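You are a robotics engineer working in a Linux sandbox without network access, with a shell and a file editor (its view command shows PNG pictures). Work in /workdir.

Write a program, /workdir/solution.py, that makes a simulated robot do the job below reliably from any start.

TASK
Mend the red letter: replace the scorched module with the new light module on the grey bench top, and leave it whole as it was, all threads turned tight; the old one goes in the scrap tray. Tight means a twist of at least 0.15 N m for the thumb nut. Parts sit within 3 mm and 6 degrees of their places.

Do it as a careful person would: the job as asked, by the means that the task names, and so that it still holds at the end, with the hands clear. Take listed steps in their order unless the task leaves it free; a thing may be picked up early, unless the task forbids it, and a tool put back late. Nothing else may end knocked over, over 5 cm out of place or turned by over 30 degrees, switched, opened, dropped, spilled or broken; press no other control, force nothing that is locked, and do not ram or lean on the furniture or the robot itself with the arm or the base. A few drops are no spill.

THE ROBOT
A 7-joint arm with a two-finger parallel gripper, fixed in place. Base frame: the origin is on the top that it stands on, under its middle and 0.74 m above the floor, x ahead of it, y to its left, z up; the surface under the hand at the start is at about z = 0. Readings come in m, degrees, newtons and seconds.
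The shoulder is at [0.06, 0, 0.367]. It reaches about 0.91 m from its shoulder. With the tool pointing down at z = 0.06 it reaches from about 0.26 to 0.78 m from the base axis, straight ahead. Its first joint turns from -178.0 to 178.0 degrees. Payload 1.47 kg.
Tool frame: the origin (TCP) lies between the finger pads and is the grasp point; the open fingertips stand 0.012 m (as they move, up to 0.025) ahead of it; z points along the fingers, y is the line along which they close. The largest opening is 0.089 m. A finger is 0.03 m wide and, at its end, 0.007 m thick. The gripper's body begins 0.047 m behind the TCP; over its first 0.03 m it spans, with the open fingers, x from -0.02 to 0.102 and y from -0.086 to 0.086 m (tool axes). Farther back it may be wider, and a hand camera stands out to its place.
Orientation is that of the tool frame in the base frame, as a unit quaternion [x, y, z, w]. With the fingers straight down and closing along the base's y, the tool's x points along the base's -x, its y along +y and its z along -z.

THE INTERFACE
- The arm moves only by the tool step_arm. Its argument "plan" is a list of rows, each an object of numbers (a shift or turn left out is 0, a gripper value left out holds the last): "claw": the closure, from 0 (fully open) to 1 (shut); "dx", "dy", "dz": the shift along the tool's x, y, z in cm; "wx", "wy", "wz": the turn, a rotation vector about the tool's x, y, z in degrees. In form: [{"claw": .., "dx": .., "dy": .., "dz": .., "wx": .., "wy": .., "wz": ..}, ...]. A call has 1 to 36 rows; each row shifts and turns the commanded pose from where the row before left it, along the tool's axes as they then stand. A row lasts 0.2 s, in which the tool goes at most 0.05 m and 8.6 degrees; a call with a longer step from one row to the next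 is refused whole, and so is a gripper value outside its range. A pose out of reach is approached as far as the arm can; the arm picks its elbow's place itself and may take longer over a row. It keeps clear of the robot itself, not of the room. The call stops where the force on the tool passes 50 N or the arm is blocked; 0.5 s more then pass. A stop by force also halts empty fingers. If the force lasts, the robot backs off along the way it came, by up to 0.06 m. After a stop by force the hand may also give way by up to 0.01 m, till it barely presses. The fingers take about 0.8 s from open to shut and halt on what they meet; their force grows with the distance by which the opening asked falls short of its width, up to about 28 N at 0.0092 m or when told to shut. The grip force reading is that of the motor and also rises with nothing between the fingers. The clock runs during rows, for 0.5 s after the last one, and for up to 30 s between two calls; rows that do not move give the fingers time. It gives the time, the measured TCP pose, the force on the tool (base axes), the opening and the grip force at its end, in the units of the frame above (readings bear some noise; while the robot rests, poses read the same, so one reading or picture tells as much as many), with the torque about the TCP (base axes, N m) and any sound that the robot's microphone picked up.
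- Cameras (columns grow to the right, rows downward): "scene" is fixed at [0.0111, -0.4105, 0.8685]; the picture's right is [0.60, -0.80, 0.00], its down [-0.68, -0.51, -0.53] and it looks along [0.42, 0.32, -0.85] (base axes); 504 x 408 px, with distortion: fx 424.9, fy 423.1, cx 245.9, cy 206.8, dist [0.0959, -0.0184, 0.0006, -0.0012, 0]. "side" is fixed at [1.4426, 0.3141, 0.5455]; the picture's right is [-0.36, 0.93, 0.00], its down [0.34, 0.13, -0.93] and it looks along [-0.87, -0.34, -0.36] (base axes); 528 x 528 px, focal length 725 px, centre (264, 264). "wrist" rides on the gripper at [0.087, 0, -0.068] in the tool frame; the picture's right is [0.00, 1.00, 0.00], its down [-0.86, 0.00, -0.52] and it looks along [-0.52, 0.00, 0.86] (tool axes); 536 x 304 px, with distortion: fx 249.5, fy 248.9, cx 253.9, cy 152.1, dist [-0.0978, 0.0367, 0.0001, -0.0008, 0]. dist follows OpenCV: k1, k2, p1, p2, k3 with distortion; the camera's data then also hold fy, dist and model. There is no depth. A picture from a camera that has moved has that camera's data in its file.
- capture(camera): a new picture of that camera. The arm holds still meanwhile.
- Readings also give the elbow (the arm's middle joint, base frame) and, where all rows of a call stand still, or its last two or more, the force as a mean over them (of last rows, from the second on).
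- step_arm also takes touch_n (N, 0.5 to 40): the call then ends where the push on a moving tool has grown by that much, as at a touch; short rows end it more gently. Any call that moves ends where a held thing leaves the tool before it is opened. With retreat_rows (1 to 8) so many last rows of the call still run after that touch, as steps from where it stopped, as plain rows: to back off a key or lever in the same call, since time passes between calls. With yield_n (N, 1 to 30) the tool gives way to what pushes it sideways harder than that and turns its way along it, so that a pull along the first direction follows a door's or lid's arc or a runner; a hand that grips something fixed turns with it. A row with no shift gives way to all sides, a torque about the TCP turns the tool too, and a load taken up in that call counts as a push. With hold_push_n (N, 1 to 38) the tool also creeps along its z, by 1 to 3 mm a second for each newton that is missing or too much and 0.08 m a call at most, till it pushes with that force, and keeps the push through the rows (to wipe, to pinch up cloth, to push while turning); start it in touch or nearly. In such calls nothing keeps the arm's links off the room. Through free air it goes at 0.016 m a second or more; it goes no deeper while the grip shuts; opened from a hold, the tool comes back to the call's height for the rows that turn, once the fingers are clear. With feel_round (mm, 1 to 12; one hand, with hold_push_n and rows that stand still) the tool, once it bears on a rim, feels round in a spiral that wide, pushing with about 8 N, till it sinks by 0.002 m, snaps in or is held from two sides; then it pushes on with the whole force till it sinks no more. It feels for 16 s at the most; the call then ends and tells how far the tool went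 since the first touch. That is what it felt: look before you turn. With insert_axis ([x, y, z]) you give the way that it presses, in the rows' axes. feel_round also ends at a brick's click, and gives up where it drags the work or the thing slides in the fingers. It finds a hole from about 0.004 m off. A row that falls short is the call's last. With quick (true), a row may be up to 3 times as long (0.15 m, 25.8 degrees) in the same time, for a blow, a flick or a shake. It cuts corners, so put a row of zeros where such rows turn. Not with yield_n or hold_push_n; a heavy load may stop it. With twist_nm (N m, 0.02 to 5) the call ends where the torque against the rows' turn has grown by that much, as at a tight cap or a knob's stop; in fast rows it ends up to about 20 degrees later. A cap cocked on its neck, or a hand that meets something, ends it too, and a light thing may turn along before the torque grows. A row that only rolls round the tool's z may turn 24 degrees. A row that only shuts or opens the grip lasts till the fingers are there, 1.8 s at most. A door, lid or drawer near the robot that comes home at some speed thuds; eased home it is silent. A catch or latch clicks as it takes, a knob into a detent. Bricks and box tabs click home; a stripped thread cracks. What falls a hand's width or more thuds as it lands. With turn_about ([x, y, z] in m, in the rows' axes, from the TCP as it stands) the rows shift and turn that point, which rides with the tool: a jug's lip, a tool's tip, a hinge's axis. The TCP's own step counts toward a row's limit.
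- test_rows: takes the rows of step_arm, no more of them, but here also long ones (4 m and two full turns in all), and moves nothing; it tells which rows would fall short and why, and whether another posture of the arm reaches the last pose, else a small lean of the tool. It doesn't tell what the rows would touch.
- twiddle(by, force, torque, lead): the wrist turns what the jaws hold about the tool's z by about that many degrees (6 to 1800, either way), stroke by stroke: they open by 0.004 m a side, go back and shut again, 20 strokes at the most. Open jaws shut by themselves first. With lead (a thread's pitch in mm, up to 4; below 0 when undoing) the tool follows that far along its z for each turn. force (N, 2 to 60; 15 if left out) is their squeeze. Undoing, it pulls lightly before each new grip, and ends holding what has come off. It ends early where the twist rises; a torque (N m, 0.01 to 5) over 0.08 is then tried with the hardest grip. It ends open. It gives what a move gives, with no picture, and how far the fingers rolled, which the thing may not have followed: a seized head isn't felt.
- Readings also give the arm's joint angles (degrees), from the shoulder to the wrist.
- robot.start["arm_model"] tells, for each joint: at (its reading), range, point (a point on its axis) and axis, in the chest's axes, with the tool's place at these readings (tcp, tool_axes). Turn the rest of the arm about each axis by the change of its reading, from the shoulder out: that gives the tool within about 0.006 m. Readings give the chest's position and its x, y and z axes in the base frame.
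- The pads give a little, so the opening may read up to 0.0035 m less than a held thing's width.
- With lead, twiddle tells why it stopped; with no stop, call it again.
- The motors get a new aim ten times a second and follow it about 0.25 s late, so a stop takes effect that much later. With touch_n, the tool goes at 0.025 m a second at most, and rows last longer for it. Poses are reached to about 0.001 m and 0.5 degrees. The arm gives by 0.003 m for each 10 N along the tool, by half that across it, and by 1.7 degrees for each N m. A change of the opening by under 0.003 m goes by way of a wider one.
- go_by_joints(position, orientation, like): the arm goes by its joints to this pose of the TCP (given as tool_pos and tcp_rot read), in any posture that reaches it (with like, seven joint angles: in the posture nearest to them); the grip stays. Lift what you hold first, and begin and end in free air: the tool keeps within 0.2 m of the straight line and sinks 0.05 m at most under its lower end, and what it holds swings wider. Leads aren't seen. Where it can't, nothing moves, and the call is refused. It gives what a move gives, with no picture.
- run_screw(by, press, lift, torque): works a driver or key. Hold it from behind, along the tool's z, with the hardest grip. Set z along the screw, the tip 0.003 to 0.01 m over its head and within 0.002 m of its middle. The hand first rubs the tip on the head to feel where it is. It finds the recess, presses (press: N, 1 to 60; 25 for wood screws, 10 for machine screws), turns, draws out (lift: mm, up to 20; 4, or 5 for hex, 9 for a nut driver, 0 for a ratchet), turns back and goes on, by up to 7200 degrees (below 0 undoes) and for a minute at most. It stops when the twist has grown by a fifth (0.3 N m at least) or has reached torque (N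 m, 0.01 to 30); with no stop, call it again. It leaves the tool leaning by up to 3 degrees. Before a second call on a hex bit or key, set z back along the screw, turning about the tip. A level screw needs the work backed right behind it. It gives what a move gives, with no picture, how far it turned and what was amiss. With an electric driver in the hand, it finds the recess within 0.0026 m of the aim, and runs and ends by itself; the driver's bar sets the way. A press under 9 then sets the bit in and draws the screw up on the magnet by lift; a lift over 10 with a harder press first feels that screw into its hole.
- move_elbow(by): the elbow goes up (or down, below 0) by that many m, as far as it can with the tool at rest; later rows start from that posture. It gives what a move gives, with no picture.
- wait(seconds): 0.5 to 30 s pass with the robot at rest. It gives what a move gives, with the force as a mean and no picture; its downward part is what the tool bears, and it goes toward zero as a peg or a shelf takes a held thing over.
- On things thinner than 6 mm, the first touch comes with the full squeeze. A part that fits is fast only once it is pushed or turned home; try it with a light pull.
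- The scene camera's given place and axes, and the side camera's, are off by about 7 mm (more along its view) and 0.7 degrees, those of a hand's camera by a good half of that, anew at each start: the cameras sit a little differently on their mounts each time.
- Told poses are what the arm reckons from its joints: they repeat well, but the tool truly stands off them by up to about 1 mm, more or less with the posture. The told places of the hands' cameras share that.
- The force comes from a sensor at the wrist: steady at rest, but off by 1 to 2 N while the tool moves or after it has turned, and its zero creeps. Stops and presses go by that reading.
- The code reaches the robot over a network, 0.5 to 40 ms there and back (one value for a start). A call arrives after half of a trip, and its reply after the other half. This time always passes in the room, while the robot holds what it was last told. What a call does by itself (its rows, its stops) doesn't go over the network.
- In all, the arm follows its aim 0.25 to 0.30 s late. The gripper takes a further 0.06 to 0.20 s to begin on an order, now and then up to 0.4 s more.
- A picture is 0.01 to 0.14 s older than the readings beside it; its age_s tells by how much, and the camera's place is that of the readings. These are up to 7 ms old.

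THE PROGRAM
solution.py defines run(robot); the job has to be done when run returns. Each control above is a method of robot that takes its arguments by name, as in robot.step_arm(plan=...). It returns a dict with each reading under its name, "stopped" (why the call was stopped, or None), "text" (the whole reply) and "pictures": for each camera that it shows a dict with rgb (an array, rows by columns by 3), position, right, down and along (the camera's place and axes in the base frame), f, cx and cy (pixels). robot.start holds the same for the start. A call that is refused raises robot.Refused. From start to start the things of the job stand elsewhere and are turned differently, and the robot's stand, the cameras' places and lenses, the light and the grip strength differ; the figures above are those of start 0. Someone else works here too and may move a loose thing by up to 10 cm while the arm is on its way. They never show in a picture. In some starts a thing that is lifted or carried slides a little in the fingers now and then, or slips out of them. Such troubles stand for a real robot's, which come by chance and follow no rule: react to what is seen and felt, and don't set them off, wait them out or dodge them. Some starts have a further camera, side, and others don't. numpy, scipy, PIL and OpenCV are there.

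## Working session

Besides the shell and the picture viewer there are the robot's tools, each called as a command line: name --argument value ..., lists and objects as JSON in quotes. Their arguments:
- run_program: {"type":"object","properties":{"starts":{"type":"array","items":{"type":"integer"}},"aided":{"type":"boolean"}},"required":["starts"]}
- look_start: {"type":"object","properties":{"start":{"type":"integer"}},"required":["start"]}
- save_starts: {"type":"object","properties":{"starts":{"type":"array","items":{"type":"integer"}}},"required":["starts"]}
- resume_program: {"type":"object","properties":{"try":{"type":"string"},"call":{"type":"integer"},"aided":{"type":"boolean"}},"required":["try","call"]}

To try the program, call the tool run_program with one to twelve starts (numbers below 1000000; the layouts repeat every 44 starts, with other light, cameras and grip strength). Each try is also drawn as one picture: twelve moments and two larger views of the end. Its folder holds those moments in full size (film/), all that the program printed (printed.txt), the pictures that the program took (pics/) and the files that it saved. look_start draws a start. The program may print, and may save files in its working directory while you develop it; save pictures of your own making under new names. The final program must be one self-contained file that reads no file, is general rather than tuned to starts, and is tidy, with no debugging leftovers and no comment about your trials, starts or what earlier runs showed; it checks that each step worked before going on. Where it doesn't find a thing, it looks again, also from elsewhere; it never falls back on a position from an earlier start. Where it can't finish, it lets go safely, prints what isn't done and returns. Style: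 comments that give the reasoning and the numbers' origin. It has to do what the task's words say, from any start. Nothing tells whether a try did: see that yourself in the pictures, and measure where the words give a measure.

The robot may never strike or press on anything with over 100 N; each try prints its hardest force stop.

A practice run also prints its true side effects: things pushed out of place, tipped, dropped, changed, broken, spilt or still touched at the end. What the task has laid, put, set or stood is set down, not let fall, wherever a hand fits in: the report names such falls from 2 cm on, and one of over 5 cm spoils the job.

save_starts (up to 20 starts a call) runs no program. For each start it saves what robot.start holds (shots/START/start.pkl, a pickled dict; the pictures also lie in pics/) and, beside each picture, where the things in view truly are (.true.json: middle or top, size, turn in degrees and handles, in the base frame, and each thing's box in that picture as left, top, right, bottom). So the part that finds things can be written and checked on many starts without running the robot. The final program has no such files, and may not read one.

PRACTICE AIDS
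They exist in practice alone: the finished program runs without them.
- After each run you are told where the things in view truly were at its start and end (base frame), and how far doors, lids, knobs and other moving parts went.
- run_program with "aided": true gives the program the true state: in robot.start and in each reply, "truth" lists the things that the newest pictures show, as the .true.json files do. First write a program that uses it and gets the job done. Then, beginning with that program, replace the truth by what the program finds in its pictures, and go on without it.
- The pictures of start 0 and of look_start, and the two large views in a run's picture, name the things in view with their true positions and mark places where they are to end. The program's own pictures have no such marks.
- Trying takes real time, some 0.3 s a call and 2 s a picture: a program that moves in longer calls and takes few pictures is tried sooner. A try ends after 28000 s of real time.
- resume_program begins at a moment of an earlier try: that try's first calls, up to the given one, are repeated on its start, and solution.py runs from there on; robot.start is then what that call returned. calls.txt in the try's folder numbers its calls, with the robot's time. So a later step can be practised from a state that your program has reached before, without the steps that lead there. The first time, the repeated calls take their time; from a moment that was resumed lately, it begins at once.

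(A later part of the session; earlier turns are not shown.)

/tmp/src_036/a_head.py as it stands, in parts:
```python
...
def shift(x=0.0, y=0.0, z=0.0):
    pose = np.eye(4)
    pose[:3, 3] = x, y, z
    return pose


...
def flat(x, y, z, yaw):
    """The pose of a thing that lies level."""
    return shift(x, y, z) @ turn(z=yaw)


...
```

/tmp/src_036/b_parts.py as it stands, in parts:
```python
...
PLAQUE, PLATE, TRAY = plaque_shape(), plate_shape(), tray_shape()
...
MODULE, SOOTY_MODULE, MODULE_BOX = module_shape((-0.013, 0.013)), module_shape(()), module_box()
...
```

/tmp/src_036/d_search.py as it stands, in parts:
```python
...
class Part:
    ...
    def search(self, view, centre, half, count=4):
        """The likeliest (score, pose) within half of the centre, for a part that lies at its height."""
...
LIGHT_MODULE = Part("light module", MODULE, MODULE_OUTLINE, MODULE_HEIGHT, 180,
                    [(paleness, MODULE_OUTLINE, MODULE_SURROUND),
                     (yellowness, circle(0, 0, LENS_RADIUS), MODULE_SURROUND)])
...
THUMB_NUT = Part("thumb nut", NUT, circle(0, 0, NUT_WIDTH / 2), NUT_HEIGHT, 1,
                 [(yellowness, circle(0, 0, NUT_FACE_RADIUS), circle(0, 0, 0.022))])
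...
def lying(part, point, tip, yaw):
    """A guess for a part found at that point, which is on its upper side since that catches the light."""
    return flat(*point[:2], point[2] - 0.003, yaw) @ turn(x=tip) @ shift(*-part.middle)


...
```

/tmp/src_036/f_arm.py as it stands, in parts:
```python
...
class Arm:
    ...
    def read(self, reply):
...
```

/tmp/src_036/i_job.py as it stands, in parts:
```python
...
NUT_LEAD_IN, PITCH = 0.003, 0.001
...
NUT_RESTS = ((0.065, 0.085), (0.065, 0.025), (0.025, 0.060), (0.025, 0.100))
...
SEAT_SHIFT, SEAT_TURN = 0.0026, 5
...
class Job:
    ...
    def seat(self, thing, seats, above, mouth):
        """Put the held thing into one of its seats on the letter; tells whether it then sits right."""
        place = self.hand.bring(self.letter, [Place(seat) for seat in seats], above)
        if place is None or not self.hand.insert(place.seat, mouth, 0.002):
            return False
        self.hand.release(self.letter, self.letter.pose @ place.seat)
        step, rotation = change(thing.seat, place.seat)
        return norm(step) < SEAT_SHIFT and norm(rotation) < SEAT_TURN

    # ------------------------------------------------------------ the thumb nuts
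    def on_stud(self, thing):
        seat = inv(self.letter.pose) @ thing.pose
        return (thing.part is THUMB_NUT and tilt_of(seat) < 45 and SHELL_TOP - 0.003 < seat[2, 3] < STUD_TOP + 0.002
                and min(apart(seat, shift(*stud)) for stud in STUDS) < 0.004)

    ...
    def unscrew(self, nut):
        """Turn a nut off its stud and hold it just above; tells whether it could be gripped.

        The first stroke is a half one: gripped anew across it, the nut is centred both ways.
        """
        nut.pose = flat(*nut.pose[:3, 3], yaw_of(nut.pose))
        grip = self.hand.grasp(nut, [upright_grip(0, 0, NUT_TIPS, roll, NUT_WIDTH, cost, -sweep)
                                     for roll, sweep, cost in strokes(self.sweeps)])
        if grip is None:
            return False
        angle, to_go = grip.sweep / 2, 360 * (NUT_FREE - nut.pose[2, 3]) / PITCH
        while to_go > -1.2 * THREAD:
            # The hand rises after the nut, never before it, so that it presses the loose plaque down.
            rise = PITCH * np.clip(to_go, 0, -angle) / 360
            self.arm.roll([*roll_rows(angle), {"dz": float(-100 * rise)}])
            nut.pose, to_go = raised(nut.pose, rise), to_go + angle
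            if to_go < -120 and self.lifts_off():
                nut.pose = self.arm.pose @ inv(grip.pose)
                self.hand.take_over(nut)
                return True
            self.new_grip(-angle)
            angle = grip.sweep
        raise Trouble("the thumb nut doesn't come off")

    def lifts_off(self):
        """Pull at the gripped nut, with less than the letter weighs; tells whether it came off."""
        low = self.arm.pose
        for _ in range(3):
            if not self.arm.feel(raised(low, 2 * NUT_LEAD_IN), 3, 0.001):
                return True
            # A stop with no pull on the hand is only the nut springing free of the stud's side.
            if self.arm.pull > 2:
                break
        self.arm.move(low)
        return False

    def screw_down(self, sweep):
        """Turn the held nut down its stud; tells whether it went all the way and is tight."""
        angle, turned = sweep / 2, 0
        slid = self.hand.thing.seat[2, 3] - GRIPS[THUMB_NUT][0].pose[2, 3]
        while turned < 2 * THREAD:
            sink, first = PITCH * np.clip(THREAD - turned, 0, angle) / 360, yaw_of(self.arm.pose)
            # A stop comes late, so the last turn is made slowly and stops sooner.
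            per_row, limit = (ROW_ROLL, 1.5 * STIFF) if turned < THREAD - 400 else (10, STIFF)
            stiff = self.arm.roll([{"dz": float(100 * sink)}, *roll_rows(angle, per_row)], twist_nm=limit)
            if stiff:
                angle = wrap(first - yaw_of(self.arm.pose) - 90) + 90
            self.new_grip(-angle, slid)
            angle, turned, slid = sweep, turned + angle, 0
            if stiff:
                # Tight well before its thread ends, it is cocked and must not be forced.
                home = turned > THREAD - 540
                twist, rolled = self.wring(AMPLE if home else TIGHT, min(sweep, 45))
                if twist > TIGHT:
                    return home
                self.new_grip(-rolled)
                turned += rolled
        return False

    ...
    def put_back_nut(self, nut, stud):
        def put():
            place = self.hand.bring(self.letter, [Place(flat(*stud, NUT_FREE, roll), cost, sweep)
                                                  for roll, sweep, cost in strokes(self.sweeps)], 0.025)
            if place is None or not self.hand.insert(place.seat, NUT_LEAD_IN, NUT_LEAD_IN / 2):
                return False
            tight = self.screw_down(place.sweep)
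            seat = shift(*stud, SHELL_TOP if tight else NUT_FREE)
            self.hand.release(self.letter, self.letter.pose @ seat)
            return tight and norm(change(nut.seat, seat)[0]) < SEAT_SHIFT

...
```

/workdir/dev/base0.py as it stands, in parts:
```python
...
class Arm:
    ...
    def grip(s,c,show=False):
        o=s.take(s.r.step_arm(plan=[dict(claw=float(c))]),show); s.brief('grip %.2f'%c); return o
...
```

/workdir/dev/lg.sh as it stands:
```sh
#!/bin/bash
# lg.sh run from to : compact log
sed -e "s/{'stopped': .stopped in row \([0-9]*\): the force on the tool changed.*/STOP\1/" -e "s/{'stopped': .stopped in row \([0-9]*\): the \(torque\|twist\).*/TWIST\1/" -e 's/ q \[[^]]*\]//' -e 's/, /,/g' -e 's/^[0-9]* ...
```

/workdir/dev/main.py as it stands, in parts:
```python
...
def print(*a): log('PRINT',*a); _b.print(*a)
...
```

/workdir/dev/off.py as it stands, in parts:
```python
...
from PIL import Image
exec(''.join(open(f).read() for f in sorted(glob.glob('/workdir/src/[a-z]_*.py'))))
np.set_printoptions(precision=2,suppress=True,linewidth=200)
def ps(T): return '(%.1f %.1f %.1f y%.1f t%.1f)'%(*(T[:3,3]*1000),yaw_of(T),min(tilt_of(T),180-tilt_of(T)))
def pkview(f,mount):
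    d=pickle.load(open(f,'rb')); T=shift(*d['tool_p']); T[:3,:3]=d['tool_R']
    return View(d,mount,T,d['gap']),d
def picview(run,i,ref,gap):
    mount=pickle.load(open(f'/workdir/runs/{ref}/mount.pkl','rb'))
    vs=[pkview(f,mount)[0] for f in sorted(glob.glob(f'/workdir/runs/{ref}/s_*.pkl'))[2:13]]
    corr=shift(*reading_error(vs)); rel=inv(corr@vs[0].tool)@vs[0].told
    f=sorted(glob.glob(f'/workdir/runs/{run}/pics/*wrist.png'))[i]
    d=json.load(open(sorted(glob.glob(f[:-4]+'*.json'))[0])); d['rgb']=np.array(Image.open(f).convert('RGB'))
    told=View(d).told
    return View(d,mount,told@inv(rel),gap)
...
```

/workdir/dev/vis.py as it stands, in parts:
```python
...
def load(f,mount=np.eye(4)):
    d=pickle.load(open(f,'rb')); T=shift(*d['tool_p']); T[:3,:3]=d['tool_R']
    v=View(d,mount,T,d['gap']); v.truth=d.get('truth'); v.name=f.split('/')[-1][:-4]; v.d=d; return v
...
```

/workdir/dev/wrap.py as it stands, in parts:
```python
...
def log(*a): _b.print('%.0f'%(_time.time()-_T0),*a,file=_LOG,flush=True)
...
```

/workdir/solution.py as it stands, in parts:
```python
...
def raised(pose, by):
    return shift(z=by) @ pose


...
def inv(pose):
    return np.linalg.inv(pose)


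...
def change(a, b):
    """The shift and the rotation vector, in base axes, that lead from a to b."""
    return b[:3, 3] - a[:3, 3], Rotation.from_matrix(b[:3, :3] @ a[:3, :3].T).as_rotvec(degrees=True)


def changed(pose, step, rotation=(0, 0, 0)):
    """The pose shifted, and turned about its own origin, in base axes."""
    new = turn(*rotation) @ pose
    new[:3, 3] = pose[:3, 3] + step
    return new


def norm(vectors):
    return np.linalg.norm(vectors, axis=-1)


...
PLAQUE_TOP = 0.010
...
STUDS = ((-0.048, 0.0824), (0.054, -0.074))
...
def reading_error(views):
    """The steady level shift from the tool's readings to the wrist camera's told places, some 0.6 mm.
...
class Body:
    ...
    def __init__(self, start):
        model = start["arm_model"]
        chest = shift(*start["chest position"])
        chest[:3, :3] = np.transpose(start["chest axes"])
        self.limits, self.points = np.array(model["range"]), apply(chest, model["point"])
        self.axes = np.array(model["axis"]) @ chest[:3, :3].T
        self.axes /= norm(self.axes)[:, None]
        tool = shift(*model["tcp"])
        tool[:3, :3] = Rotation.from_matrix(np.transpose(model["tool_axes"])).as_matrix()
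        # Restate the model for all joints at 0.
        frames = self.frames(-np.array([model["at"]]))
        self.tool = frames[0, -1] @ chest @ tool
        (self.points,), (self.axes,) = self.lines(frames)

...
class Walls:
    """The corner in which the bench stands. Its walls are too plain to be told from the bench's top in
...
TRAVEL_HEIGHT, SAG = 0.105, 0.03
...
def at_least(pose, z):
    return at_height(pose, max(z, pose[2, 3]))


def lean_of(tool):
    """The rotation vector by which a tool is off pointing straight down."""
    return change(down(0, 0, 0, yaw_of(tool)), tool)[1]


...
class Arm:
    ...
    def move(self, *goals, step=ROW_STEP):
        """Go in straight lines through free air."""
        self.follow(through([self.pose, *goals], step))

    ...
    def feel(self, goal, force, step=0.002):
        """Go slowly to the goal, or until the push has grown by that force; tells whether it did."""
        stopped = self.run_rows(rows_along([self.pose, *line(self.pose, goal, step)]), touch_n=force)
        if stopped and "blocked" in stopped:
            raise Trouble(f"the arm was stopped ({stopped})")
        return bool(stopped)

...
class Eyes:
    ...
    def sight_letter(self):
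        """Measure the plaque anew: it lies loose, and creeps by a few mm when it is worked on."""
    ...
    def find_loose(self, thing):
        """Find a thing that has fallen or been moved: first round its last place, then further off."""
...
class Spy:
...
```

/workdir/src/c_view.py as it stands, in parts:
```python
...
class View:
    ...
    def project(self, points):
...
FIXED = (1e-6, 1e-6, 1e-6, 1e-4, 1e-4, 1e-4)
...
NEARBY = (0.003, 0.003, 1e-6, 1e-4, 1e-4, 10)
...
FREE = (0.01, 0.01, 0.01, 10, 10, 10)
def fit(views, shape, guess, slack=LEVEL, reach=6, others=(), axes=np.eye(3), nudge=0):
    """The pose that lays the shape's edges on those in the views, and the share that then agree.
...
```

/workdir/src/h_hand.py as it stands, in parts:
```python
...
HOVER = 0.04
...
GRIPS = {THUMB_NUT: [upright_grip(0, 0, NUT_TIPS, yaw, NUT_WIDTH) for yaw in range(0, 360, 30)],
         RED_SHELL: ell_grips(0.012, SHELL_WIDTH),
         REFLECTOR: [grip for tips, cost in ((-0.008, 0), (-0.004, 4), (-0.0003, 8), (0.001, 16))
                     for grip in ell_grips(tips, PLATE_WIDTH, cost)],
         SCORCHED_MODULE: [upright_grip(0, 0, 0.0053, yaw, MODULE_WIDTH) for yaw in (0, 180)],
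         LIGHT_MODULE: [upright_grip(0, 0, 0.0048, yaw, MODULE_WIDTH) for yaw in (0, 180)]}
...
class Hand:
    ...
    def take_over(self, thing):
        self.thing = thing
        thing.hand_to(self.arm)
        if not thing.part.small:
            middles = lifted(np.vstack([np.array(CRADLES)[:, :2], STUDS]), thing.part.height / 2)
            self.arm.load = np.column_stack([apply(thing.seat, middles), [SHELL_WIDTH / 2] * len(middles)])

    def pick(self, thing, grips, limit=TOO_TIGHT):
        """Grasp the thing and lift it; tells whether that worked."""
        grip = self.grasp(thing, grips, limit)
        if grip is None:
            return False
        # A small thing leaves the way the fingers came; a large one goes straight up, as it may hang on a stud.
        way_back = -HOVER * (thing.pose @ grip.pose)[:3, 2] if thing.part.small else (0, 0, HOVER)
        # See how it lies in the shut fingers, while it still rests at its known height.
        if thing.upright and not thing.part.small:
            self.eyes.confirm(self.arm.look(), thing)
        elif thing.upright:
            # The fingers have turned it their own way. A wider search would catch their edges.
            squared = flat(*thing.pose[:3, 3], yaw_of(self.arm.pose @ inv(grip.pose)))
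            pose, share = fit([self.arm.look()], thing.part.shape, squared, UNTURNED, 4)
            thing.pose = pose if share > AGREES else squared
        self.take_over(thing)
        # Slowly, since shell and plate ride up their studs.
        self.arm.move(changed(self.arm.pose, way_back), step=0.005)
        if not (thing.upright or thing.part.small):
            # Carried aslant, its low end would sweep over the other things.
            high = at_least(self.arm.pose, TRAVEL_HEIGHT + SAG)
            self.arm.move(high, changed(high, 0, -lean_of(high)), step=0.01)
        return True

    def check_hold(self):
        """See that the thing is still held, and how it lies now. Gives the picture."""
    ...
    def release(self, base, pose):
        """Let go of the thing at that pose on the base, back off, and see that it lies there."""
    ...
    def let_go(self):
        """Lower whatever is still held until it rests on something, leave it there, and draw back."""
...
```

```bash
cd /workdir && dev/lg.sh 040_start15019 199 226 150 | grep -v "plan_\|test_rows" | head -48; echo ...; dev/lg.sh 040_start15019 322 336 150 | grep -v "plan_\|test_rows" | head -24; python - <<'E'
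exec(open('/workdir/dev/off.py').read())
R='/workdir/runs/040_start15019/'; m=pickle.load(open(R+'mount.pkl','rb'))
o=[]
for f in sorted(glob.glob(R+'s_*.pkl')):
    n=int(f[-8:-4])
    if 195<n<345:
        v,_=pkview(f,m); a=fit([v],PLAQUE,flat(.4732,.0288,0,-134.6),FIXED,2)[1]; b=fit([v],PLAQUE,flat(.4861,.0312,0,-112.4),FIXED,2)[1]
        if max(a,b)>.5: o.append('%d:%.2f/%.2f'%(n,a,b))
print(*o)
E
```

```text
   confirm scorched module (494.1 75.6 13.0 y-44.6 t0.0) -> (494.2 75.4 13.0 y-44.4 t0.0) share 0.96 
#201 step n=3 t381 (495.2 76.5 78.6 y135.4 t0.4) F [-0.74,-0.46,0.22] T [0.06,-0.1,0.0] g31.9/0 
#202 step n=3 t382 (495.0 75.5 78.4 y135.4 t0.2) F [-0.63,-0.35,0.2] T [0.05,-0.11,0.0] g31.9/0 
#203 step touch_n=4 n=9 t384 (494.7 76.9 43.7 y136.0 t0.1) F [0.1,0.2,-0.1] T [-0.03,0.02,-0.01] g31.9/0 
>> shut_on
#204 step n=1 t385 (493.6 76.7 42.8 y136.0 t0.1) F [-0.1,0.13,0.05] T [-0.04,0.0,0.0] g18.0/28 
#205 step n=1 t386 (493.7 76.7 42.8 y136.0 t0.1) F [-0.11,0.1,-0.07] T [-0.04,-0.01,0.0] g18.0/28 
   fit ['SOOTY_MODULE'] (494.2 75.4 13.0 y-44.0 t0.0) -> (494.4 75.2 13.0 y-44.0 t0.0) 1.00
#207 step n=10 t388 (494.2 76.9 82.9 y136.0 t0.1) F [0.06,0.07,-0.28] T [0.0,0.01,0.01] g18.0/28 
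>> set_down scrap tray(622.9 331.9 -0.0 y68.3 t0.0)
>> bring scrap tray(622.9 331.9 -0.0 y68.3 t0.0)
#208 step n=4 t390 (493.6 76.1 105.4 y136.0 t0.2) F [0.0,-0.18,-0.15] T [0.0,-0.01,0.0] g0.0/23 {'stopped': 'stopped in row 4: the held thing left the
>> let_go
#209 step n=1 t392 (493.6 76.1 105.3 y136.0 t0.2) F [0.03,-0.04,-0.12] T [0.01,0.02,-0.01] g13.9/0 
#210 step n=4 t393 (493.5 76.0 125.6 y136.0 t0.1) F [-0.17,0.0,-0.1] T [-0.03,-0.01,0.0] g13.9/0 
>> find_loose scorched module(494.5 75.0 64.3 y-44.0 t0.1)
#211 step n=1 t395 (493.5 76.0 125.4 y136.0 t0.2) F [0.01,0.07,-0.09] T [-0.03,0.03,0.0] g88.8/0 
>> poses_of_small scorched module(494.5 75.0 64.3 y-44.0 t0.1)
>> look_round
#212 step n=5 t396 (471.2 92.6 199.9 y144.7 t0.1) F [-0.38,0.15,0.24] T [-0.03,0.01,0.0] g88.8/0 
#214 step n=15 t400 (511.9 100.2 200.4 y54.8 t0.2) F [0.21,0.25,-0.22] T [-0.03,0.03,0.0] g88.8/0 
#216 step n=15 t404 (519.2 58.6 200.3 y-35.0 t0.3) F [0.4,0.28,-0.14] T [-0.05,0.07,0.0] g88.8/0 
#218 step n=15 t408 (478.0 50.5 199.8 y-125.4 t0.3) F [0.06,0.29,-0.21] T [-0.06,-0.01,0.0] g88.8/0 
   blobs brownness [486.  85.  23.] [504.  67.  22.] [500.  80. -12.] [491.  70. -14.]
   fallen 4 [486.  85.  23.] (494.5 75.8 12.7 y123.2 t7.8) tilt 8 share 0.60
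   fallen 4 [504.  67.  22.] (494.8 75.2 13.2 y146.4 t4.6) tilt 5 share 0.59
   fallen 4 [500.  80. -12.] (499.8 79.5 -20.8 y0.0 t0.0) tilt 0 share 0.00
   fallen 4 [491.  70. -14.] (490.8 70.1 -22.1 y0.0 t0.0) tilt 0 share 0.00
>> look_round
#220 step n=6 t418 (458.4 44.0 105.5 y-123.8 t0.5) F [0.26,0.22,-0.38] T [-0.04,0.04,0.0] g88.8/0 
#222 step n=15 t421 (528.3 57.7 105.0 y-33.6 t0.5) F [0.28,0.42,-0.11] T [-0.03,0.06,-0.01] g88.8/0 
#224 step n=15 t425 (514.7 126.3 105.2 y56.1 t0.3) F [0.3,0.48,-0.27] T [-0.04,0.06,0.0] g88.8/0 
#226 step n=15 t429 (444.8 113.2 105.4 y146.1 t0.1) F [-0.03,-0.05,-0.14] T [-0.01,-0.01,0.0] g88.8/0 
   fallen 8 [486.  85.  23.] (493.9 75.0 12.9 y124.6 t3.2) tilt 3 share 0.55
>> look_round
...
#322 step n=15 t698 (460.8 110.3 104.0 y145.3 t0.2) F [-0.18,0.22,0.13] T [-0.03,0.0,-0.01] g88.8/0 
   fallen 8 [502.  81.  19.] (500.2 79.4 10.6 y124.1 t41.9) tilt 42 share 0.61
   FOUND scorched module (500.2 79.4 10.6 y124.1 t41.9) tilt 42 mid [503.31  81.39  14.65]
>> fetch scorched module(500.2 79.4 10.6 y124.1 t41.9)
>> pick scorched module(500.2 79.4 10.6 y124.1 t41.9)
>> grasp scorched module(500.2 79.4 10.6 y124.1 t41.9)
#324 step n=1 t705 (460.8 110.4 104.0 y145.7 t0.1) F [-0.15,0.0,0.17] T [-0.01,0.0,0.0] g50.8/0 
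#325 step n=7 t707 (503.6 81.7 76.0 y168.9 t0.2) F [-0.15,-0.11,-0.27] T [0.03,-0.04,-0.01] g50.8/0 
#327 step n=1 t708 (503.5 81.7 76.0 y168.9 t0.2) F [-0.35,-0.11,0.02] T [0.01,-0.07,0.0] g56.9/0 
#328 step n=3 t709 (503.7 81.7 71.5 y168.9 t0.4) F [-0.44,0.0,0.08] T [-0.01,-0.06,0.01] g56.9/0 
#329 step touch_n=4 n=9 t712 (504.0 82.5 38.2 y169.4 t0.0) F [-0.2,0.0,0.7] T [-0.02,0.01,-0.01] g56.9/0 STOP9
>> shut_on
#330 step n=1 t713 (506.3 80.6 41.5 y168.1 t0.2) F [-0.57,-1.79,5.09] T [0.06,0.06,-0.48] g29.5/28 
#331 step n=1 t714 (506.3 80.6 41.5 y168.1 t0.2) F [0.07,-2.12,6.55] T [0.07,0.04,-0.48] g29.5/28 
#332 step n=10 t716 (503.7 81.9 77.7 y169.2 t0.3) F [-0.24,-0.07,-0.09] T [0.02,-0.02,-0.01] g18.0/28 
>> set_down scrap tray(622.9 331.9 -0.0 y68.3 t0.0)
>> bring scrap tray(622.9 331.9 -0.0 y68.3 t0.0)
#333 step n=4 t718 (504.0 81.8 104.9 y169.2 t0.2) F [-0.17,-0.11,0.0] T [0.0,0.0,-0.01] g18.0/28 
#334 step n=15 t721 (622.1 330.7 82.4 y87.7 t0.3) F [0.5,0.17,-0.29] T [-0.01,0.07,-0.01] g18.0/28 
   held scorched module moved [0. 0. 0.] [0. 0. 0.] share 0.23 (619.8 335.5 51.5 y43.7 t42.1) true
   confirm scrap tray (622.9 331.9 -0.0 y68.3 t0.0) -> (622.6 331.6 -0.0 y68.6 t0.0) share 0.68 
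196:0.97/0.27 200:0.87/0.30 206:0.69/0.27 213:0.93/0.26 215:0.80/0.24 217:0.87/0.24 219:0.92/0.25 221:0.92/0.31 223:0.84/0.28 225:0.83/0.23 227:0.85/0.27 229:0.93/0.29 231:0.82/0.26 233:0.86/0.27 235:0.82/0.28 237:0.83/0.22 239:0.81/0.25 241:0.77/0.22 243:0.88/0.23 245:0.96/0.20 247:1.00/0.26 249:0.83/0.30 251:0.94/0.31 253:0.79/0.22 255:0.81/0.24 257:0.76/0.25 259:0.92/0.22 261:0.97/0.27 263:0.78/0.24 265:0.85/0.22 267:0.89/0.26 269:0.72/0.19 271:0.81/0.27 273:0.73/0.32 275:0.74/0.23 277:0.98/0.26 279:0.76/0.21 281:0.80/0.26 283:0.84/0.26 285:0.79/0.03 287:0.75/0.31 289:0.86/0.28 291:0.84/0.24 293:0.84/0.28 295:0.80/0.21 297:0.78/0.27 299:0.75/0.26 301:0.78/0.26 303:0.92/0.26 305:0.79/0.26 307:0.87/0.26 309:0.88/0.26 311:0.84/0.23 313:0.88/0.25 315:0.82/0.29 317:0.81/0.30 319:0.87/0.24 321:0.85/0.23 323:0.86/0.26
```

```bash
cd /workdir && sed -n '/def look_round/,/def letter_candidates/p;/def places_round/,/def find_on_bench/p;/def poses_of_large/,/def find_loose/p' src/g_eyes.py; sed -n 3,26p src/g_eyes.py
```

```text
    def look_round(self, point, z, out):
        """Wrist pictures of a point from four sides, with the tool that far out from it."""
        views = []
        for yaw in bearing(point)[1] + np.array([-135, -45, 45, 135]) * np.sign(self.arm.joints[6] + 1e-3):
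            try:
                self.arm.go([([down(*point[:2], z + up, yaw + more) @ shift(x=share * out)],
                              abs(more) / 30 + 1 - share + 20 * up)
                             for more in (0, -25, 25) for share in (1, 0) for up in (0, 0.06)], TOO_TIGHT / 2)
            except OutOfReach:
                continue
            views.append(self.arm.look())
        return views

    def letter_candidates(self):
    def places_round(self, middle, radius):
        bench = self.scene.bench
        return [point for point in lifted(circle(*middle[:2], radius, 6), 0) if bench.at(bench.inside_tall, point) < 0]

    def find_on_bench(self, thing):
    def poses_of_large(self, thing, point):
        """Fits for a large thing round a point, perhaps lying tilted on top of others."""
        views, part = self.look_round(point, 0.3, 0), thing.part
        hits = [(*hit, view) for view in views for z in (0, 0.025, 0.05)
                for hit in part.search(view, (*point[:2], z), 0.3, 2) if apart(hit[1], shift(*point)) < 0.2]
        # One view gives the outline its place in the picture; all of them then give its height and tilt.
        guesses = [fit([view], part.shape, hit, FREE, 10)[0] for _, hit, view in sorted(hits, key=lambda h: -h[0])[:12]]
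        yield best(fit(views, part.shape, guess, FREE, 14) for guess in guesses)

    def poses_of_small(self, thing, point):
        """Fits for a small thing round a point, lying any way up: one for each likely place that has its colour."""
        views, solids, bench = self.look_round(point, 0.2, 0.03), self.scene.solids(thing), self.scene.bench
        colours, fallen = SIGNS[thing.part]
        for measure in colours if len(views) > 1 else ():
            places = [place for place in blobs(views, measure, point, 0.16, solids)
                      if bench.at(bench.inside_tall, place) < 0.01]
            ranked = sorted(((fallen(views, place, solids)[1], *place) for place in places[:8]), reverse=True)
            for place in [np.array(place) for share, *place in ranked[:2] if share > AGREES / 2]:
                close = self.look_round(place, TRAVEL_HEIGHT, 0.05)
                pose, share = fallen(views + close, place, solids)
                corners = apply(pose, thing.part.corners)
                if self.scene.bears(thing, pose) and any(view.shows(corners).any() for view in close):
                    yield pose, share

    def find_loose(self, thing):
class Thing:
    """A part, with its seat: its pose on what carries it (another thing, the arm, or None for the bench)."""

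    def __init__(self, part, base=None, seat=None):
        self.part, self.base, self.seat = part, base, seat
        # Whether a search found it just where a single look had missed it, as happens in poor light.
        self.faint = False

    @property
    def pose(self):
        return self.seat if self.base is None else self.base.pose @ self.seat

    @pose.setter
    def pose(self, pose):
        self.seat = pose if self.base is None else inv(self.base.pose) @ pose

    def hand_to(self, base):
        self.base, self.pose = base, self.pose

    @property
    def upright(self):
        return tilt_of(self.pose) < 2
```

```bash
cd /workdir && sed -n '/^def blobs/,$p' src/d_search.py; python - <<'E'
exec(open('/workdir/dev/off.py').read())
R='/workdir/runs/040_start15019/'; m=pickle.load(open(R+'mount.pkl','rb'))
ims=[]
for n in (213,215,217,219,221,223,225,227):
    v,_=pkview(R+'s_%04d.pkl'%n,m); c=v.project(np.array([.494,.075,.02])); r=32 if n<220 else 55
    ims.append(cv2.resize(cv2.getRectSubPix(np.uint8(v.rgb),(2*r,2*r),tuple(map(float,c))),(260,260),interpolation=cv2.INTER_CUBIC))
Image.fromarray(np.vstack([np.hstack(ims[:4]),np.hstack(ims[4:])])).save('/tmp/m.png')
E
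ls runs/*/loose_*.pkl | wc -l
```

```text
def blobs(views, measure, centre, half, solids):
    """Places that have the colour from every side and aren't part of a known solid; the largest first."""
    points = np.stack([level_grid(centre, half, 0.0025, z) for z in np.arange(-0.02, 0.1, 0.004)])
    coloured = []
    for view in views:
        pixels = np.float32(view.project(points)).reshape(len(points), -1, 2)
        coloured.append(cv2.remap(np.float32(measure(view.smooth)), pixels, None, cv2.INTER_LINEAR) > 0.5)
    coloured = np.reshape(coloured, (len(views), *points.shape[:-1]))
    inside = coloured.sum(0) >= 2
    # A view has no say on a point that it can't see, unless the point is buried from all of them.
    framed, clear = (np.array([view.shows(points[inside], others) for view in views]) for others in ((), solids))
    inside[inside] = (coloured[:, inside] | ~np.where(clear.any(0), clear, framed)).all(0)
    labels, count = ndimage.label(inside)
    sizes = np.bincount(labels.ravel())
    middles = [points[labels == k].mean(0) for k in sorted(range(1, count + 1), key=lambda k: -sizes[k])[:20]
               if sizes[k] > 12]
    # Over the shell the plaque has only its studs, on which a nut may sit.
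    return [middle for middle in middles if all(shape.distance(pose, middle) > 0.0035 for shape, pose in solids
                                                if shape is not PLAQUE or middle[2] < SHELL_TOP)]


def lying(part, point, tip, yaw):
    """A guess for a part found at that point, which is on its upper side since that catches the light."""
    return flat(*point[:2], point[2] - 0.003, yaw) @ turn(x=tip) @ shift(*-part.middle)


def both_ways_up(part, pose):
    return pose, pose @ shift(*part.middle) @ turn(x=180) @ shift(*-part.middle)


def fallen_module(views, point, solids):
    """How a module lies at a point, and the share of its edges that agree."""
    def lens_shown(pose):
        lens = apply(pose, [(0, 0, MODULE_HEIGHT + LENS_RADIUS / 2)])
        return sum(yellowness(view.colours(view.project(lens)))[0] - 0.3 for view in views
                   if view.shows(lens, [*solids, (MODULE_BOX, pose)])[0])

    # With soot on its middle, a module that lies flat shows its colour at the ends.
    guesses = [lying(LIGHT_MODULE, point, tip, yaw) @ shift(along) for yaw in range(0, 180, 30)
               for tip, along in ((0, 0), (0, -0.012), (0, 0.012), (45, 0), (90, 0), (135, 0))]
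    pose, share = best(fit(views, MODULE_BOX, guess, FREE, 10, solids) for guess in guesses)
    return max(both_ways_up(LIGHT_MODULE, pose), key=lens_shown), share


def fallen_scrap(views, point, solids):
    """The scorched module's lens doesn't show, and either way up will do for it."""
    pose, share = fallen_module(views, point, solids)
    return min(both_ways_up(SCORCHED_MODULE, pose), key=tilt_of), share


def draw_nut(pose, eyes, rays, grown=0.0):
    """Which rays meet a nut at that pose, and which of these it mirrors upwards."""
    # The knurls and the blur make it look 0.8 mm smaller all round.
    radius, half = NUT_WIDTH / 2 - 0.0008 + grown, NUT_HEIGHT / 2 - 0.0008 + grown
    start, way = apply(inv(pose), eyes) - THUMB_NUT.middle, rays @ pose[:3, :3] + 1e-12
    a, b, c = np.sum(way[:, :2] ** 2, 1), np.sum(start[:, :2] * way[:, :2], 1), np.sum(start[:, :2] ** 2, 1)
    # Each ray is within the side for one stretch, and between the ends for another.
    across, along = np.sqrt(np.maximum(b * b - a * (c - radius ** 2), 0)) / a, half / np.abs(way[:, 2])
    side, end = -b / a - across, -start[:, 2] / way[:, 2] - along
    met = np.maximum(side, end) < np.minimum(side + 2 * across, end + 2 * along)
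    normals = np.where((side > end)[:, None], (start + side[:, None] * way) * (1, 1, 0) / radius, (0, 0, 1))
    mirrored = way - 2 * normals * np.sum(normals * way, 1)[:, None]
    return met, met & (mirrored @ pose[2, :3] > 0)


def fallen_nut(views, point, solids):
    """How a nut lies at a point, on an end or on its side, and how well the colours there agree with that.

    Its edges are lost among its reflections, but all of it is brassy, and yellow where it mirrors the room.
    """
    def likeness(pose):
        met, lit = draw_nut(pose, eyes, rays)
        return np.sum(brass[met] - 0.5) + np.sum(yellow[lit] - 0.5) + 0.3 * np.sum(yellow[met & ~lit])

    def refined(tip, yaw):
        def posed(x):
            return lying(THUMB_NUT, point + 0.004 * x[:3], tip, yaw + 25 * x[3])

        options = {"initial_simplex": np.vstack([np.eye(4), np.full(4, -0.5)]), "maxfev": 100}
        found = optimize.minimize(lambda x: -likeness(posed(x)), np.zeros(4), method="Nelder-Mead", options=options)
        pose = posed(found.x)
        # Its middle is 4.5 mm higher on its side than on an end, which settles doubtful cases.
        afloat = abs(distance_from(solids, apply(pose, THUMB_NUT.corners)).min())
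        return pose, likeness(pose) * (1 - 20 * min(afloat, 0.005))

    def bore_shown(pose):
        # Over the open end the brightness varies by more than 20 %, over the closed one by less than 5 %.
        end = apply(pose, lifted(np.vstack([circle(0, 0, radius, 8) for radius in (0.001, 0.003, 0.005)]), 0))
        facing = [view for view in views if view.shows(end, solids).all()
                  and (end[0] - view.eye) @ pose[:3, 2] > 0.25 * norm(end[0] - view.eye)]
        return sum(np.log(view.colours(view.project(end)).sum(-1) + 30).std() - 0.12 for view in facing)

    eyes, rays, colours = map(np.vstack, zip(*(view.rays_round(point, 0.024, solids) for view in views)))
    brass, yellow = brassiness(colours), yellowness(colours)
    pose, _ = best([refined(0, 0), *(refined(90, yaw) for yaw in (0, 45, 90, 135))])
    met, lit = draw_nut(pose, eyes, rays)
    beside = draw_nut(pose, eyes, rays, 0.006)[0] & ~draw_nut(pose, eyes, rays, 0.002)[0]
    if min(lit.sum(), beside.sum()) < 100:
        return pose, 0
    share = min(brass[met].mean(), yellow[lit].mean()) - yellow[beside].mean()
    return max(both_ways_up(THUMB_NUT, pose), key=bore_shown), share


# The colours that give a fallen part away, and how its pose is then found.
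SIGNS = {LIGHT_MODULE: ((yellowness, paleness), fallen_module),
         SCORCHED_MODULE: ((brownness, darkness), fallen_scrap),
         THUMB_NUT: ((yellowness,), fallen_nut)}


182
```

View /tmp/m.png

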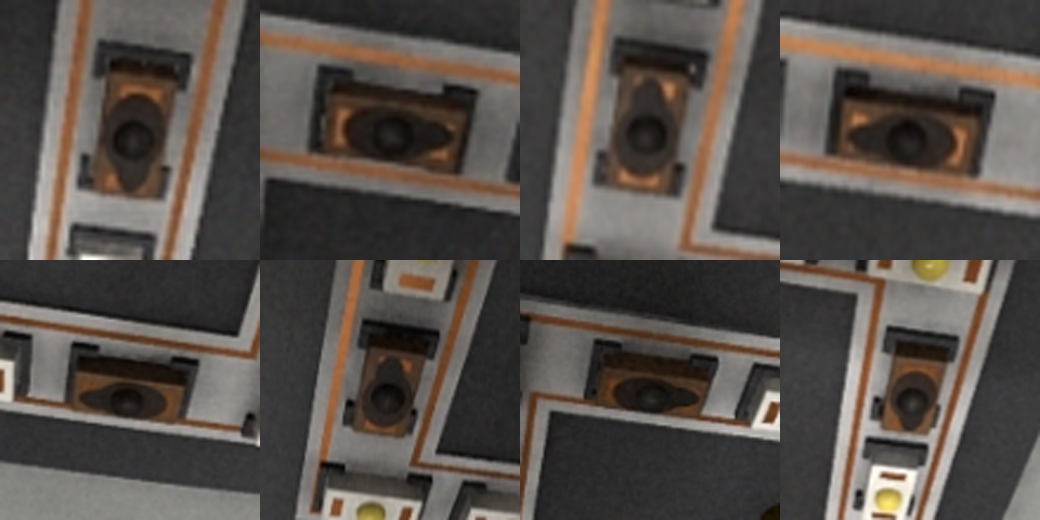

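```bash
cd /workdir && python - <<'E'
exec(open('/workdir/dev/off.py').read())
R='/workdir/runs/040_start15019/'; m=pickle.load(open(R+'mount.pkl','rb'))
vs=[pkview(R+'s_%04d.pkl'%n,m)[0] for n in (213,215,217,219,221,223,225,227)]
so,_,_=pickle.load(open(sorted(glob.glob(R+'loose_*'))[0],'rb')); so=[(globals()[n],p) for n,p in so]
T=flat(.4942,.0754,.013,135.5)
for V in (vs[:4],vs):
    for sh,n in ((MODULE_BOX,'box'),(SOOTY_MODULE,'top')):
        for sl,nn in ((FIXED,'fixed'),(NEARBY,'near'),(FREE,'free')):
            print(len(V),n,nn,*['%s %.2f'%(ps(p),s) for p,s in (fit(V,sh,T,sl,r,so) for r in (4,10))])
    for pt in ((.486,.085,.023),(.504,.067,.022)):
        gs=[lying(LIGHT_MODULE,np.array(pt),0,yaw)@shift(a) for yaw in range(0,180,30) for a in (0,-.012,.012)]
        r=sorted((fit(V,SOOTY_MODULE,g,FREE,10,so) for g in gs),key=lambda r:-r[1])
        print(' top-only',*['%s %.2f'%(ps(p),s) for p,s in r[:3]])
        gs=[lying(LIGHT_MODULE,np.array(pt),0,yaw)@shift(a) for yaw in range(0,180,15) for a in (0,-.012,.012)]
        for reach in (10,5):
          r=sorted((fit(V,MODULE_BOX,g,FREE,reach,so) for g in gs),key=lambda r:-r[1])
          print(' box15',reach,*['%s %.2f'%(ps(p),s) for p,s in r[:3]])
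E
sed -n 58,65p src/g_eyes.py; ls dev
```

```text
4 box fixed (494.2 75.4 13.0 y135.5 t0.0) 0.85 (494.2 75.4 13.0 y135.5 t0.0) 0.85
4 box near (495.0 75.3 13.0 y136.1 t0.0) 0.91 (495.0 75.3 13.0 y136.1 t0.0) 0.91
4 box free (494.8 75.2 12.6 y136.0 t1.2) 0.91 (494.8 75.2 12.6 y136.0 t1.1) 0.91
4 top fixed (494.2 75.4 13.0 y135.5 t0.0) 0.88 (494.2 75.4 13.0 y135.5 t0.0) 0.88
4 top near (495.0 75.3 13.0 y135.9 t0.0) 0.94 (495.0 75.3 13.0 y135.9 t0.0) 0.95
4 top free (494.7 75.1 12.6 y135.8 t1.7) 0.96 (494.7 75.1 12.6 y135.8 t1.7) 0.96
 top-only (488.8 81.9 10.7 y40.7 t23.5) 0.65 (483.3 84.2 14.9 y140.4 t11.0) 0.62 (490.5 85.0 8.3 y51.6 t24.8) 0.60
 box15 10 (494.8 75.2 12.6 y136.0 t1.1) 0.91 (473.1 95.9 13.6 y136.8 t2.5) 0.63 (494.4 75.8 12.5 y122.6 t7.7) 0.62
 box15 5 (494.8 75.2 12.6 y136.0 t1.1) 0.91 (486.3 82.7 12.6 y46.6 t6.7) 0.62 (485.1 85.2 13.2 y135.3 t4.9) 0.60
 top-only (500.8 69.9 12.8 y50.4 t27.6) 0.68 (506.0 66.5 14.3 y140.8 t6.1) 0.64 (500.0 68.7 12.3 y39.3 t27.4) 0.63
 box15 10 (494.8 75.2 12.6 y136.0 t1.1) 0.91 (511.3 58.5 13.5 y133.7 t2.0) 0.69 (505.4 63.9 13.4 y135.0 t8.3) 0.64
 box15 5 (494.8 75.2 12.6 y136.0 t1.2) 0.92 (511.3 58.4 13.5 y133.7 t1.9) 0.66 (505.4 64.2 13.3 y134.6 t6.5) 0.62
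8 box fixed (494.2 75.4 13.0 y135.5 t0.0) 0.73 (494.2 75.4 13.0 y135.5 t0.0) 0.73
8 box near (495.0 75.3 13.0 y136.0 t0.0) 0.91 (495.0 75.3 13.0 y136.1 t0.0) 0.91
8 box free (495.0 75.2 12.4 y136.0 t0.9) 0.92 (495.0 75.2 12.4 y136.0 t0.8) 0.92
8 top fixed (494.2 75.4 13.0 y135.5 t0.0) 0.75 (494.2 75.4 13.0 y135.5 t0.0) 0.75
8 top near (495.0 75.3 13.0 y135.9 t0.0) 0.94 (495.0 75.3 13.0 y135.9 t0.0) 0.95
8 top free (494.9 75.2 12.4 y135.9 t1.0) 0.96 (494.9 75.2 12.4 y135.9 t1.0) 0.96
 top-only (493.8 73.3 14.1 y126.8 t6.2) 0.62 (496.4 78.1 13.0 y150.7 t0.9) 0.56 (486.3 85.3 13.8 y126.4 t1.3) 0.51
 box15 10 (495.0 75.2 12.4 y136.0 t0.8) 0.92 (486.3 85.6 13.6 y132.9 t6.1) 0.56 (487.4 81.8 11.1 y47.1 t14.8) 0.53
 box15 5 (495.0 75.2 12.4 y136.0 t0.8) 0.92 (485.7 84.2 12.5 y135.7 t1.0) 0.65 (496.9 79.4 13.6 y151.1 t4.2) 0.57
 top-only (496.4 76.5 13.0 y127.5 t0.8) 0.62 (494.1 74.7 13.1 y142.8 t1.4) 0.60 (505.7 67.0 14.1 y142.1 t5.2) 0.57
 box15 10 (495.0 75.2 12.4 y136.0 t0.8) 0.92 (512.1 59.5 13.2 y135.5 t2.9) 0.59 (506.0 65.7 14.0 y138.2 t7.9) 0.57
 box15 5 (495.0 75.2 12.4 y136.0 t0.9) 0.92 (511.1 59.1 12.3 y134.9 t2.0) 0.66 (504.0 66.5 12.3 y136.1 t1.3) 0.63
    def settled(self, thing, pose):
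        """A measured pose, made exact if it is within the measuring error of standing level on something."""
        if tilt_of(pose) > (8 if thing.part.small else 1.5):
            return pose
        pose = flat(*pose[:3, 3], yaw_of(pose))
        below = self.distance(apply(raised(pose, 0.003), lifted(thing.part.shape.points[:, :2], 0)), thing).min()
        return raised(pose, 0.003 - below) if 0 < below < 0.006 else pose

balls.py
base0.py
bm.py
build.sh
c1.py
cant_main.py
cant_state.py
cases.py
corp.py
e1.py
ed.py
edges.pkl
fit-1.pkl
fit1.pkl
g1.py
g2.py
g3.py
g4.py
g5.py
g6.py
inject.py
ins.sh
k.py
lg.sh
list.py
list.txt
list2.py
list3.py
lq.sh
m.png
m0.png
m1.png
m2.png
m3.png
main.py
meas.py
mont.py
mv.py
n1.py
n2.py
n3.py
n4.py
n5.py
n6.py
n7.py
n8.py
near.py
nutray.py
off.py
q1.py
q2.py
q3.py
q4.py
q5.py
q6.py
q7.py
q8.py
r1.py
r10.py
r11.py
r2.py
r3.py
r4.py
r5.py
r6.py
r7.py
r8.py
r9.py
rect.py
sheet.py
solution_final_candidate.py
sum.sh
t1.py
t2.py
t3.py
t4.py
t5.py
t6.py
t7.py
t8.py
track.py
tw.py
tw2.py
tw3.py
unused.py
v1.py
v134.py
v2.py
v3.py
v34.py
v4.py
view.py
vis.py
wrap.py
x1.py
y1.py
y2.py
y3.py
y4.py
y5.py
y6.py
y7.py
y8.py
z1.py
z2.py
z3.py
```

```bash
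cd /workdir && grep -h -B1 "FOUND \(scorched\|light\)" runs/03[0-7]_*/log.txt runs/040_*/log.txt runs/02[3-8]_*/log.txt | grep fallen | awk '{print $NF}' | sort | tr '\n' ' '; echo; python - <<'E'
import glob,re,collections,numpy as np
D=collections.defaultdict(list)
for f in glob.glob('/workdir/runs/0[34]*/log.txt'):
    L=open(f).readlines(); name=None; st=0
    for l in L:
        m=re.search(r'>> pick ([a-z ]+)\(',l)
        if m: name=m[1]; st=1; prev=None
        elif st and '>> unscrew' in l: st=0
        elif st==1 and '>> shut_on' in l: st=2
        elif st==2 and ' step ' in l:
            F=eval(re.search(r' F (\[.*?\])',l)[1])
            if 'n=1 ' in l: prev=F
            else:
                if '/2' in l.split(' q ')[0][-4:] or '/3' in l.split(' q ')[0][-4:]: D[name].append((-prev[2],-F[2]))
                st=0
for k,v in D.items():
    v=np.array(v); print(k,len(v),'pull before',np.percentile(v[:,0],[0,2,50,98,100]).round(1),'after',np.percentile(v[:,1],[0,2,50,98,100]).round(1),'growth',np.sort(v[:,1]-v[:,0])[-4:].round(1))
E
```

```text
0.60 0.61 0.61 0.62 0.66 0.69 0.72 0.72 0.76 0.76 0.76 0.76 0.76 0.76 0.77 0.77 0.78 0.78 0.80 0.80 0.81 0.81 0.81 0.81 0.81 0.82 0.83 0.83 0.84 0.84 0.84 0.84 0.85 0.85 0.85 0.86 0.86 0.86 0.86 0.86 0.86 0.87 0.87 0.87 0.87 0.88 0.88 0.88 0.88 0.89 0.89 0.89 0.89 0.90 0.90 0.90 0.90 0.92 0.92 0.94 0.94 0.97 
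red shell 180 pull before [-2.  -1.5 -1.  -0.4  0.2] after [1.  1.1 1.5 1.9 1.9] growth [3.1 3.1 3.2 3.2]
reflector plate 183 pull before [-3.9 -3.  -0.2  0.1  0.3] after [-0.4  0.1  0.5  0.7  1. ] growth [3.6 3.9 4.  4. ]
scorched module 90 pull before [-6.6 -0.9 -0.2  0.2  0.3] after [-0.3 -0.2  0.1  0.4  0.7] growth [0.9 1.  1.2 6.6]
light module 124 pull before [-8.1 -4.5 -0.2  0.3  0.4] after [-0.4 -0.3  0.1  0.4  0.6] growth [4.1 4.5 4.7 8.3]
thumb nut 179 pull before [-2.4 -1.  -0.1  0.4  0.5] after [-0.5 -0.1  0.4  0.8  6.8] growth [1.9 2.  2.8 7.4]
```

```bash
cd /workdir && cp -r src /tmp/src_040 && python - <<'E'
def sub(f,a,b):
    p='/workdir/src/'+f; s=open(p).read(); assert s.count(a)==1,(f,a,s.count(a)); open(p,'w').write(s.replace(a,b))
sub('d_search.py','@ shift(along) for yaw in range(0, 180, 30)','@ shift(along) for yaw in range(0, 180, 15)')
s=open('/workdir/src/i_job.py').read()
sub('i_job.py',s[s.index('    def lifts_off'):s.index('    def screw_down')],'')
sub('i_job.py','self.lifts_off():','self.hand.draws_free((0, 0, 2 * NUT_LEAD_IN), 0.001):')
sub('i_job.py','''        step, rotation = change(thing.seat, place.seat)
        return norm(step) < SEAT_SHIFT and norm(rotation) < SEAT_TURN
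''','''        return self.sits(thing, place.seat)

    def sits(self, thing, seat):
        """Whether the thing lies in that seat. If it seems not to, the letter may have crept unseen: look first."""
        def close():
            step, rotation = change(thing.seat, seat)
            return norm(step) < SEAT_SHIFT and (thing.part is THUMB_NUT or norm(rotation) < SEAT_TURN)

        if not close():
            pose = thing.pose
            self.eyes.sight_letter()
            thing.pose = pose
        return close()
''')
sub('i_job.py','return tight and norm(change(nut.seat, seat)[0]) < SEAT_SHIFT','return self.sits(nut, seat) and tight')
sub('i_job.py','''        seat = inv(self.letter.pose) @ thing.pose
        return (thing''','''        """A level nut is either on a stud or 0.0145 from it at least; a tilted one may lean on it from nearer."""
        seat = inv(self.letter.pose) @ thing.pose
        return (thing''')
sub('i_job.py','for stud in STUDS) < 0.004)','for stud in STUDS) < (0.007 if thing.upright else 0.004))')
sub('h_hand.py','''        # A small thing leaves the way the fingers came; a large one goes straight up, as it may hang on a stud.
        way_back = -HOVER * (thing.pose @ grip.pose)[:3, 2] if thing.part.small else (0, 0, HOVER)
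''','''        way_back = -HOVER * (thing.pose @ grip.pose)[:3, 2]
''')
sub('h_hand.py','''        # Slowly, since shell and plate ride up their studs.
        self.arm.move(changed(self.arm.pose, way_back), step=0.005)
        if not (thing.upright or thing.part.small):
            # Carried aslant, its low end would sweep over the other things.
            high = at_least(self.arm.pose, TRAVEL_HEIGHT + SAG)
            self.arm.move(high, changed(high, 0, -lean_of(high)), step=0.01)
        return True
''','''        if not thing.part.small:
            self.lift_large()
        elif not self.draws_free(way_back, 0.005):
            # It hangs on the letter, so one of the two isn't where it was thought to be.
            self.let_go()
            self.eyes.sight_letter()
            self.eyes.find_loose(thing)
        return self.thing is thing

    def lift_large(self):
        """Shell and plate go straight up and slowly, since they ride up their studs."""
        self.arm.move(raised(self.arm.pose, HOVER), step=0.005)
        if not self.thing.upright:
            # Carried aslant, its low end would sweep over the other things.
            high = at_least(self.arm.pose, TRAVEL_HEIGHT + SAG)
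            self.arm.move(high, changed(high, 0, -lean_of(high)), step=0.01)

    def draws_free(self, way, step):
        """Pull a small thing that way, with half of the 6 N that the letter weighs; if it stays fast, go back."""
        low = self.arm.pose
        for _ in range(3):
            if not self.arm.feel(changed(low, way), 3, step):
                return True
            # A stop with no pull on the hand is only a push being eased, or a nut springing free of the stud's side.
            if self.arm.pull > 2:
                break
        self.arm.move(low)
        return False
''')
E
dev/build.sh final; python dev/unused.py; cat dev/inject.py | head -40; sed -n 428,433p runs/040_start13004/calls.txt; grep -n REFUSED runs/040_start13004/log.txt | cut -c1-100
cat > /tmp/a.py <<'E'
exec(open('/workdir/dev/off.py').read())
ref='040_start13004'
mount=pickle.load(open(f'/workdir/runs/{ref}/mount.pkl','rb'))
corr=shift(*reading_error([pkview(f,mount)[0] for f in sorted(glob.glob(f'/workdir/runs/{ref}/s_*.pkl'))[2:13]]))
d=pickle.load(open('shots/24/start.pkl','rb'))
open('/workdir/dev/nut_state.py','w').write('ST='+repr({k:x.tolist() for k,x in dict(mount=mount,corr=corr).items()})+'\nMODEL='+repr(json.loads(json.dumps(d['arm_model'],default=lambda x:x.tolist())))+'\n')
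E
python /tmp/a.py
cat > dev/nut_main.py <<'E'
def run(robot):
    robot=Spy(robot); robot.start.setdefault('arm_model',MODEL); robot.start.setdefault('pictures',{})
    try:
        job=Job(robot); sc,arm=job.scene,job.arm; S={k:np.array(v) for k,v in ST.items()}
        arm.mount,arm.correction=S['mount'],S['corr']; arm.read(robot.start)
        sc.letter.pose=flat(.2523,-.2122,0,-179.2); sc.nuts[1].seat=flat(*NUT_RESTS[1],PLAQUE_TOP,0)
        sc.walls=Walls(raised(sc.letter.pose,0.01))
        class B:
            inside_tall=None
            def at(s,m,p): return -1
            def distance(s,p): return np.maximum(p[...,1]+0.38+0.4*p[...,2],p[...,2]-0.27)
        sc.bench=B(); nut=sc.nuts[0]; seat=nut.seat.copy(); job.hand.take_over(nut)
        job.hand.release(sc.letter,sc.letter.pose@seat)
        print('on stud',job.on_stud(nut),'sits',job.sits(nut,seat))
        print('forced pick',job.hand.pick(nut,GRIPS[THUMB_NUT]),'on stud',job.on_stud(nut))
    except Exception: log(_tb.format_exc()); _b.print(_tb.format_exc()[-300:])
E
dev/build.sh; cat dev/nut_state.py dev/nut_main.py >> solution.py
```

```text
2223 solution.py
unused ['__init__', 'run', '_']
undefined {'further', 'trouble'}
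long [] blank3 0

# ======= dev: injected slips
_ST=dict(stage=-1,job=None)
_tr=Job.transfer
def _tr2(s,*a):
    _ST['stage']+=1; _ST['job']=s; return _tr(s,*a)
Job.transfer=_tr2
class Spy2(Spy):
    def __init__(s,r):
        Spy.__init__(s,r); s.rng=np.random.default_rng(int(np.sum(r.start['pictures']['wrist']['rgb'].astype(int)))+SEED)
        s.todo=set(s.rng.choice(STAGES,NDROP,replace=False).tolist()); log('INJECT',s.todo)
    def step_arm(s,**kw):
        call=Spy.__getattr__(s,'step_arm'); job=_ST['job']; rows=kw['plan']
        if job and job.hand.thing is not None and _ST['stage'] in s.todo and len(kw)==1 and len(rows)>4 and not any('claw' in r for r in rows) and s.last['finger_force']>15 and s.rng.random()<len(rows)/22:
            s.todo.discard(_ST['stage']); k=int(s.rng.integers(2,len(rows)-1))
            rows=[dict(r) for r in rows[:k+2]]; rows[k].update(opening(s.last['finger_gap']+0.005))
            call(plan=rows+[{'dz':0.0}]*2); o=dict(call(plan=[opening(0)]))
            print('DROP',_ST['stage'],job.hand.thing.part.name,np.round(o['tool_pos'],3)); o['stopped']='the held thing left the tool'; return o
        return call(**kw)
428 770.4 s step_arm
429 771.9 s step_arm
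430 772.0 s capture
431 773.4 s step_arm
432 774.9 s step_arm
433 774.9 s test_rows
560:914 REFUSED go_by_joints it found no way there; nothing moved [  58.   39. -100.  138.  -89.  -3
2308 solution.py
```

resume_program --try "040_start13004" --call 428 --aided true

```text
start 13004: the program ran to its end; ended at 839 s after 43 calls; force stops 0; side effects: none; picture: runs/041_start13004/film.png
truly, at the start (base frame, m): light module middle [-0.011, -0.225, 0.008], turned -152.0 degrees; letter shell middle [0.256, -0.215, 0.03], turned 180.0 degrees; thumb nut middle [0.304, -0.297, 0.057], turned 180.0 degrees; thumb nut middle [0.202, -0.141, 0.057], turned 180.0 degrees; scrap tray top [0.519, -0.172, 0.004], turned -171.0 degrees; scrap tray middle [0.519, -0.172, 0.013], turned -171.0 degrees; letter plaque middle [0.257, -0.215, 0.03], turned 180.0 degrees
truly, at the end (base frame, m): light module middle [0.302, -0.194, 0.021], turned 91.0 degrees; letter shell middle [0.254, -0.213, 0.03], turned -179.0 degrees; thumb nut middle [0.303, -0.293, 0.057], turned -119.0 degrees; thumb nut middle [0.189, -0.239, 0.017], turned 3.0 degrees; scorched module middle [0.519, -0.171, 0.012], turned 69.0 degrees; scrap tray top [0.519, -0.172, 0.004], turned -171.0 degrees; letter plaque middle [0.256, -0.212, 0.03], turned -179.0 degrees; leaflet middle [0.248, -0.475, 0.133], turned -173.0 degrees; scrap tray middle [0.519, -0.172, 0.013], turned -171.0 degrees
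on stud True sits True
forced pick False on stud True
```

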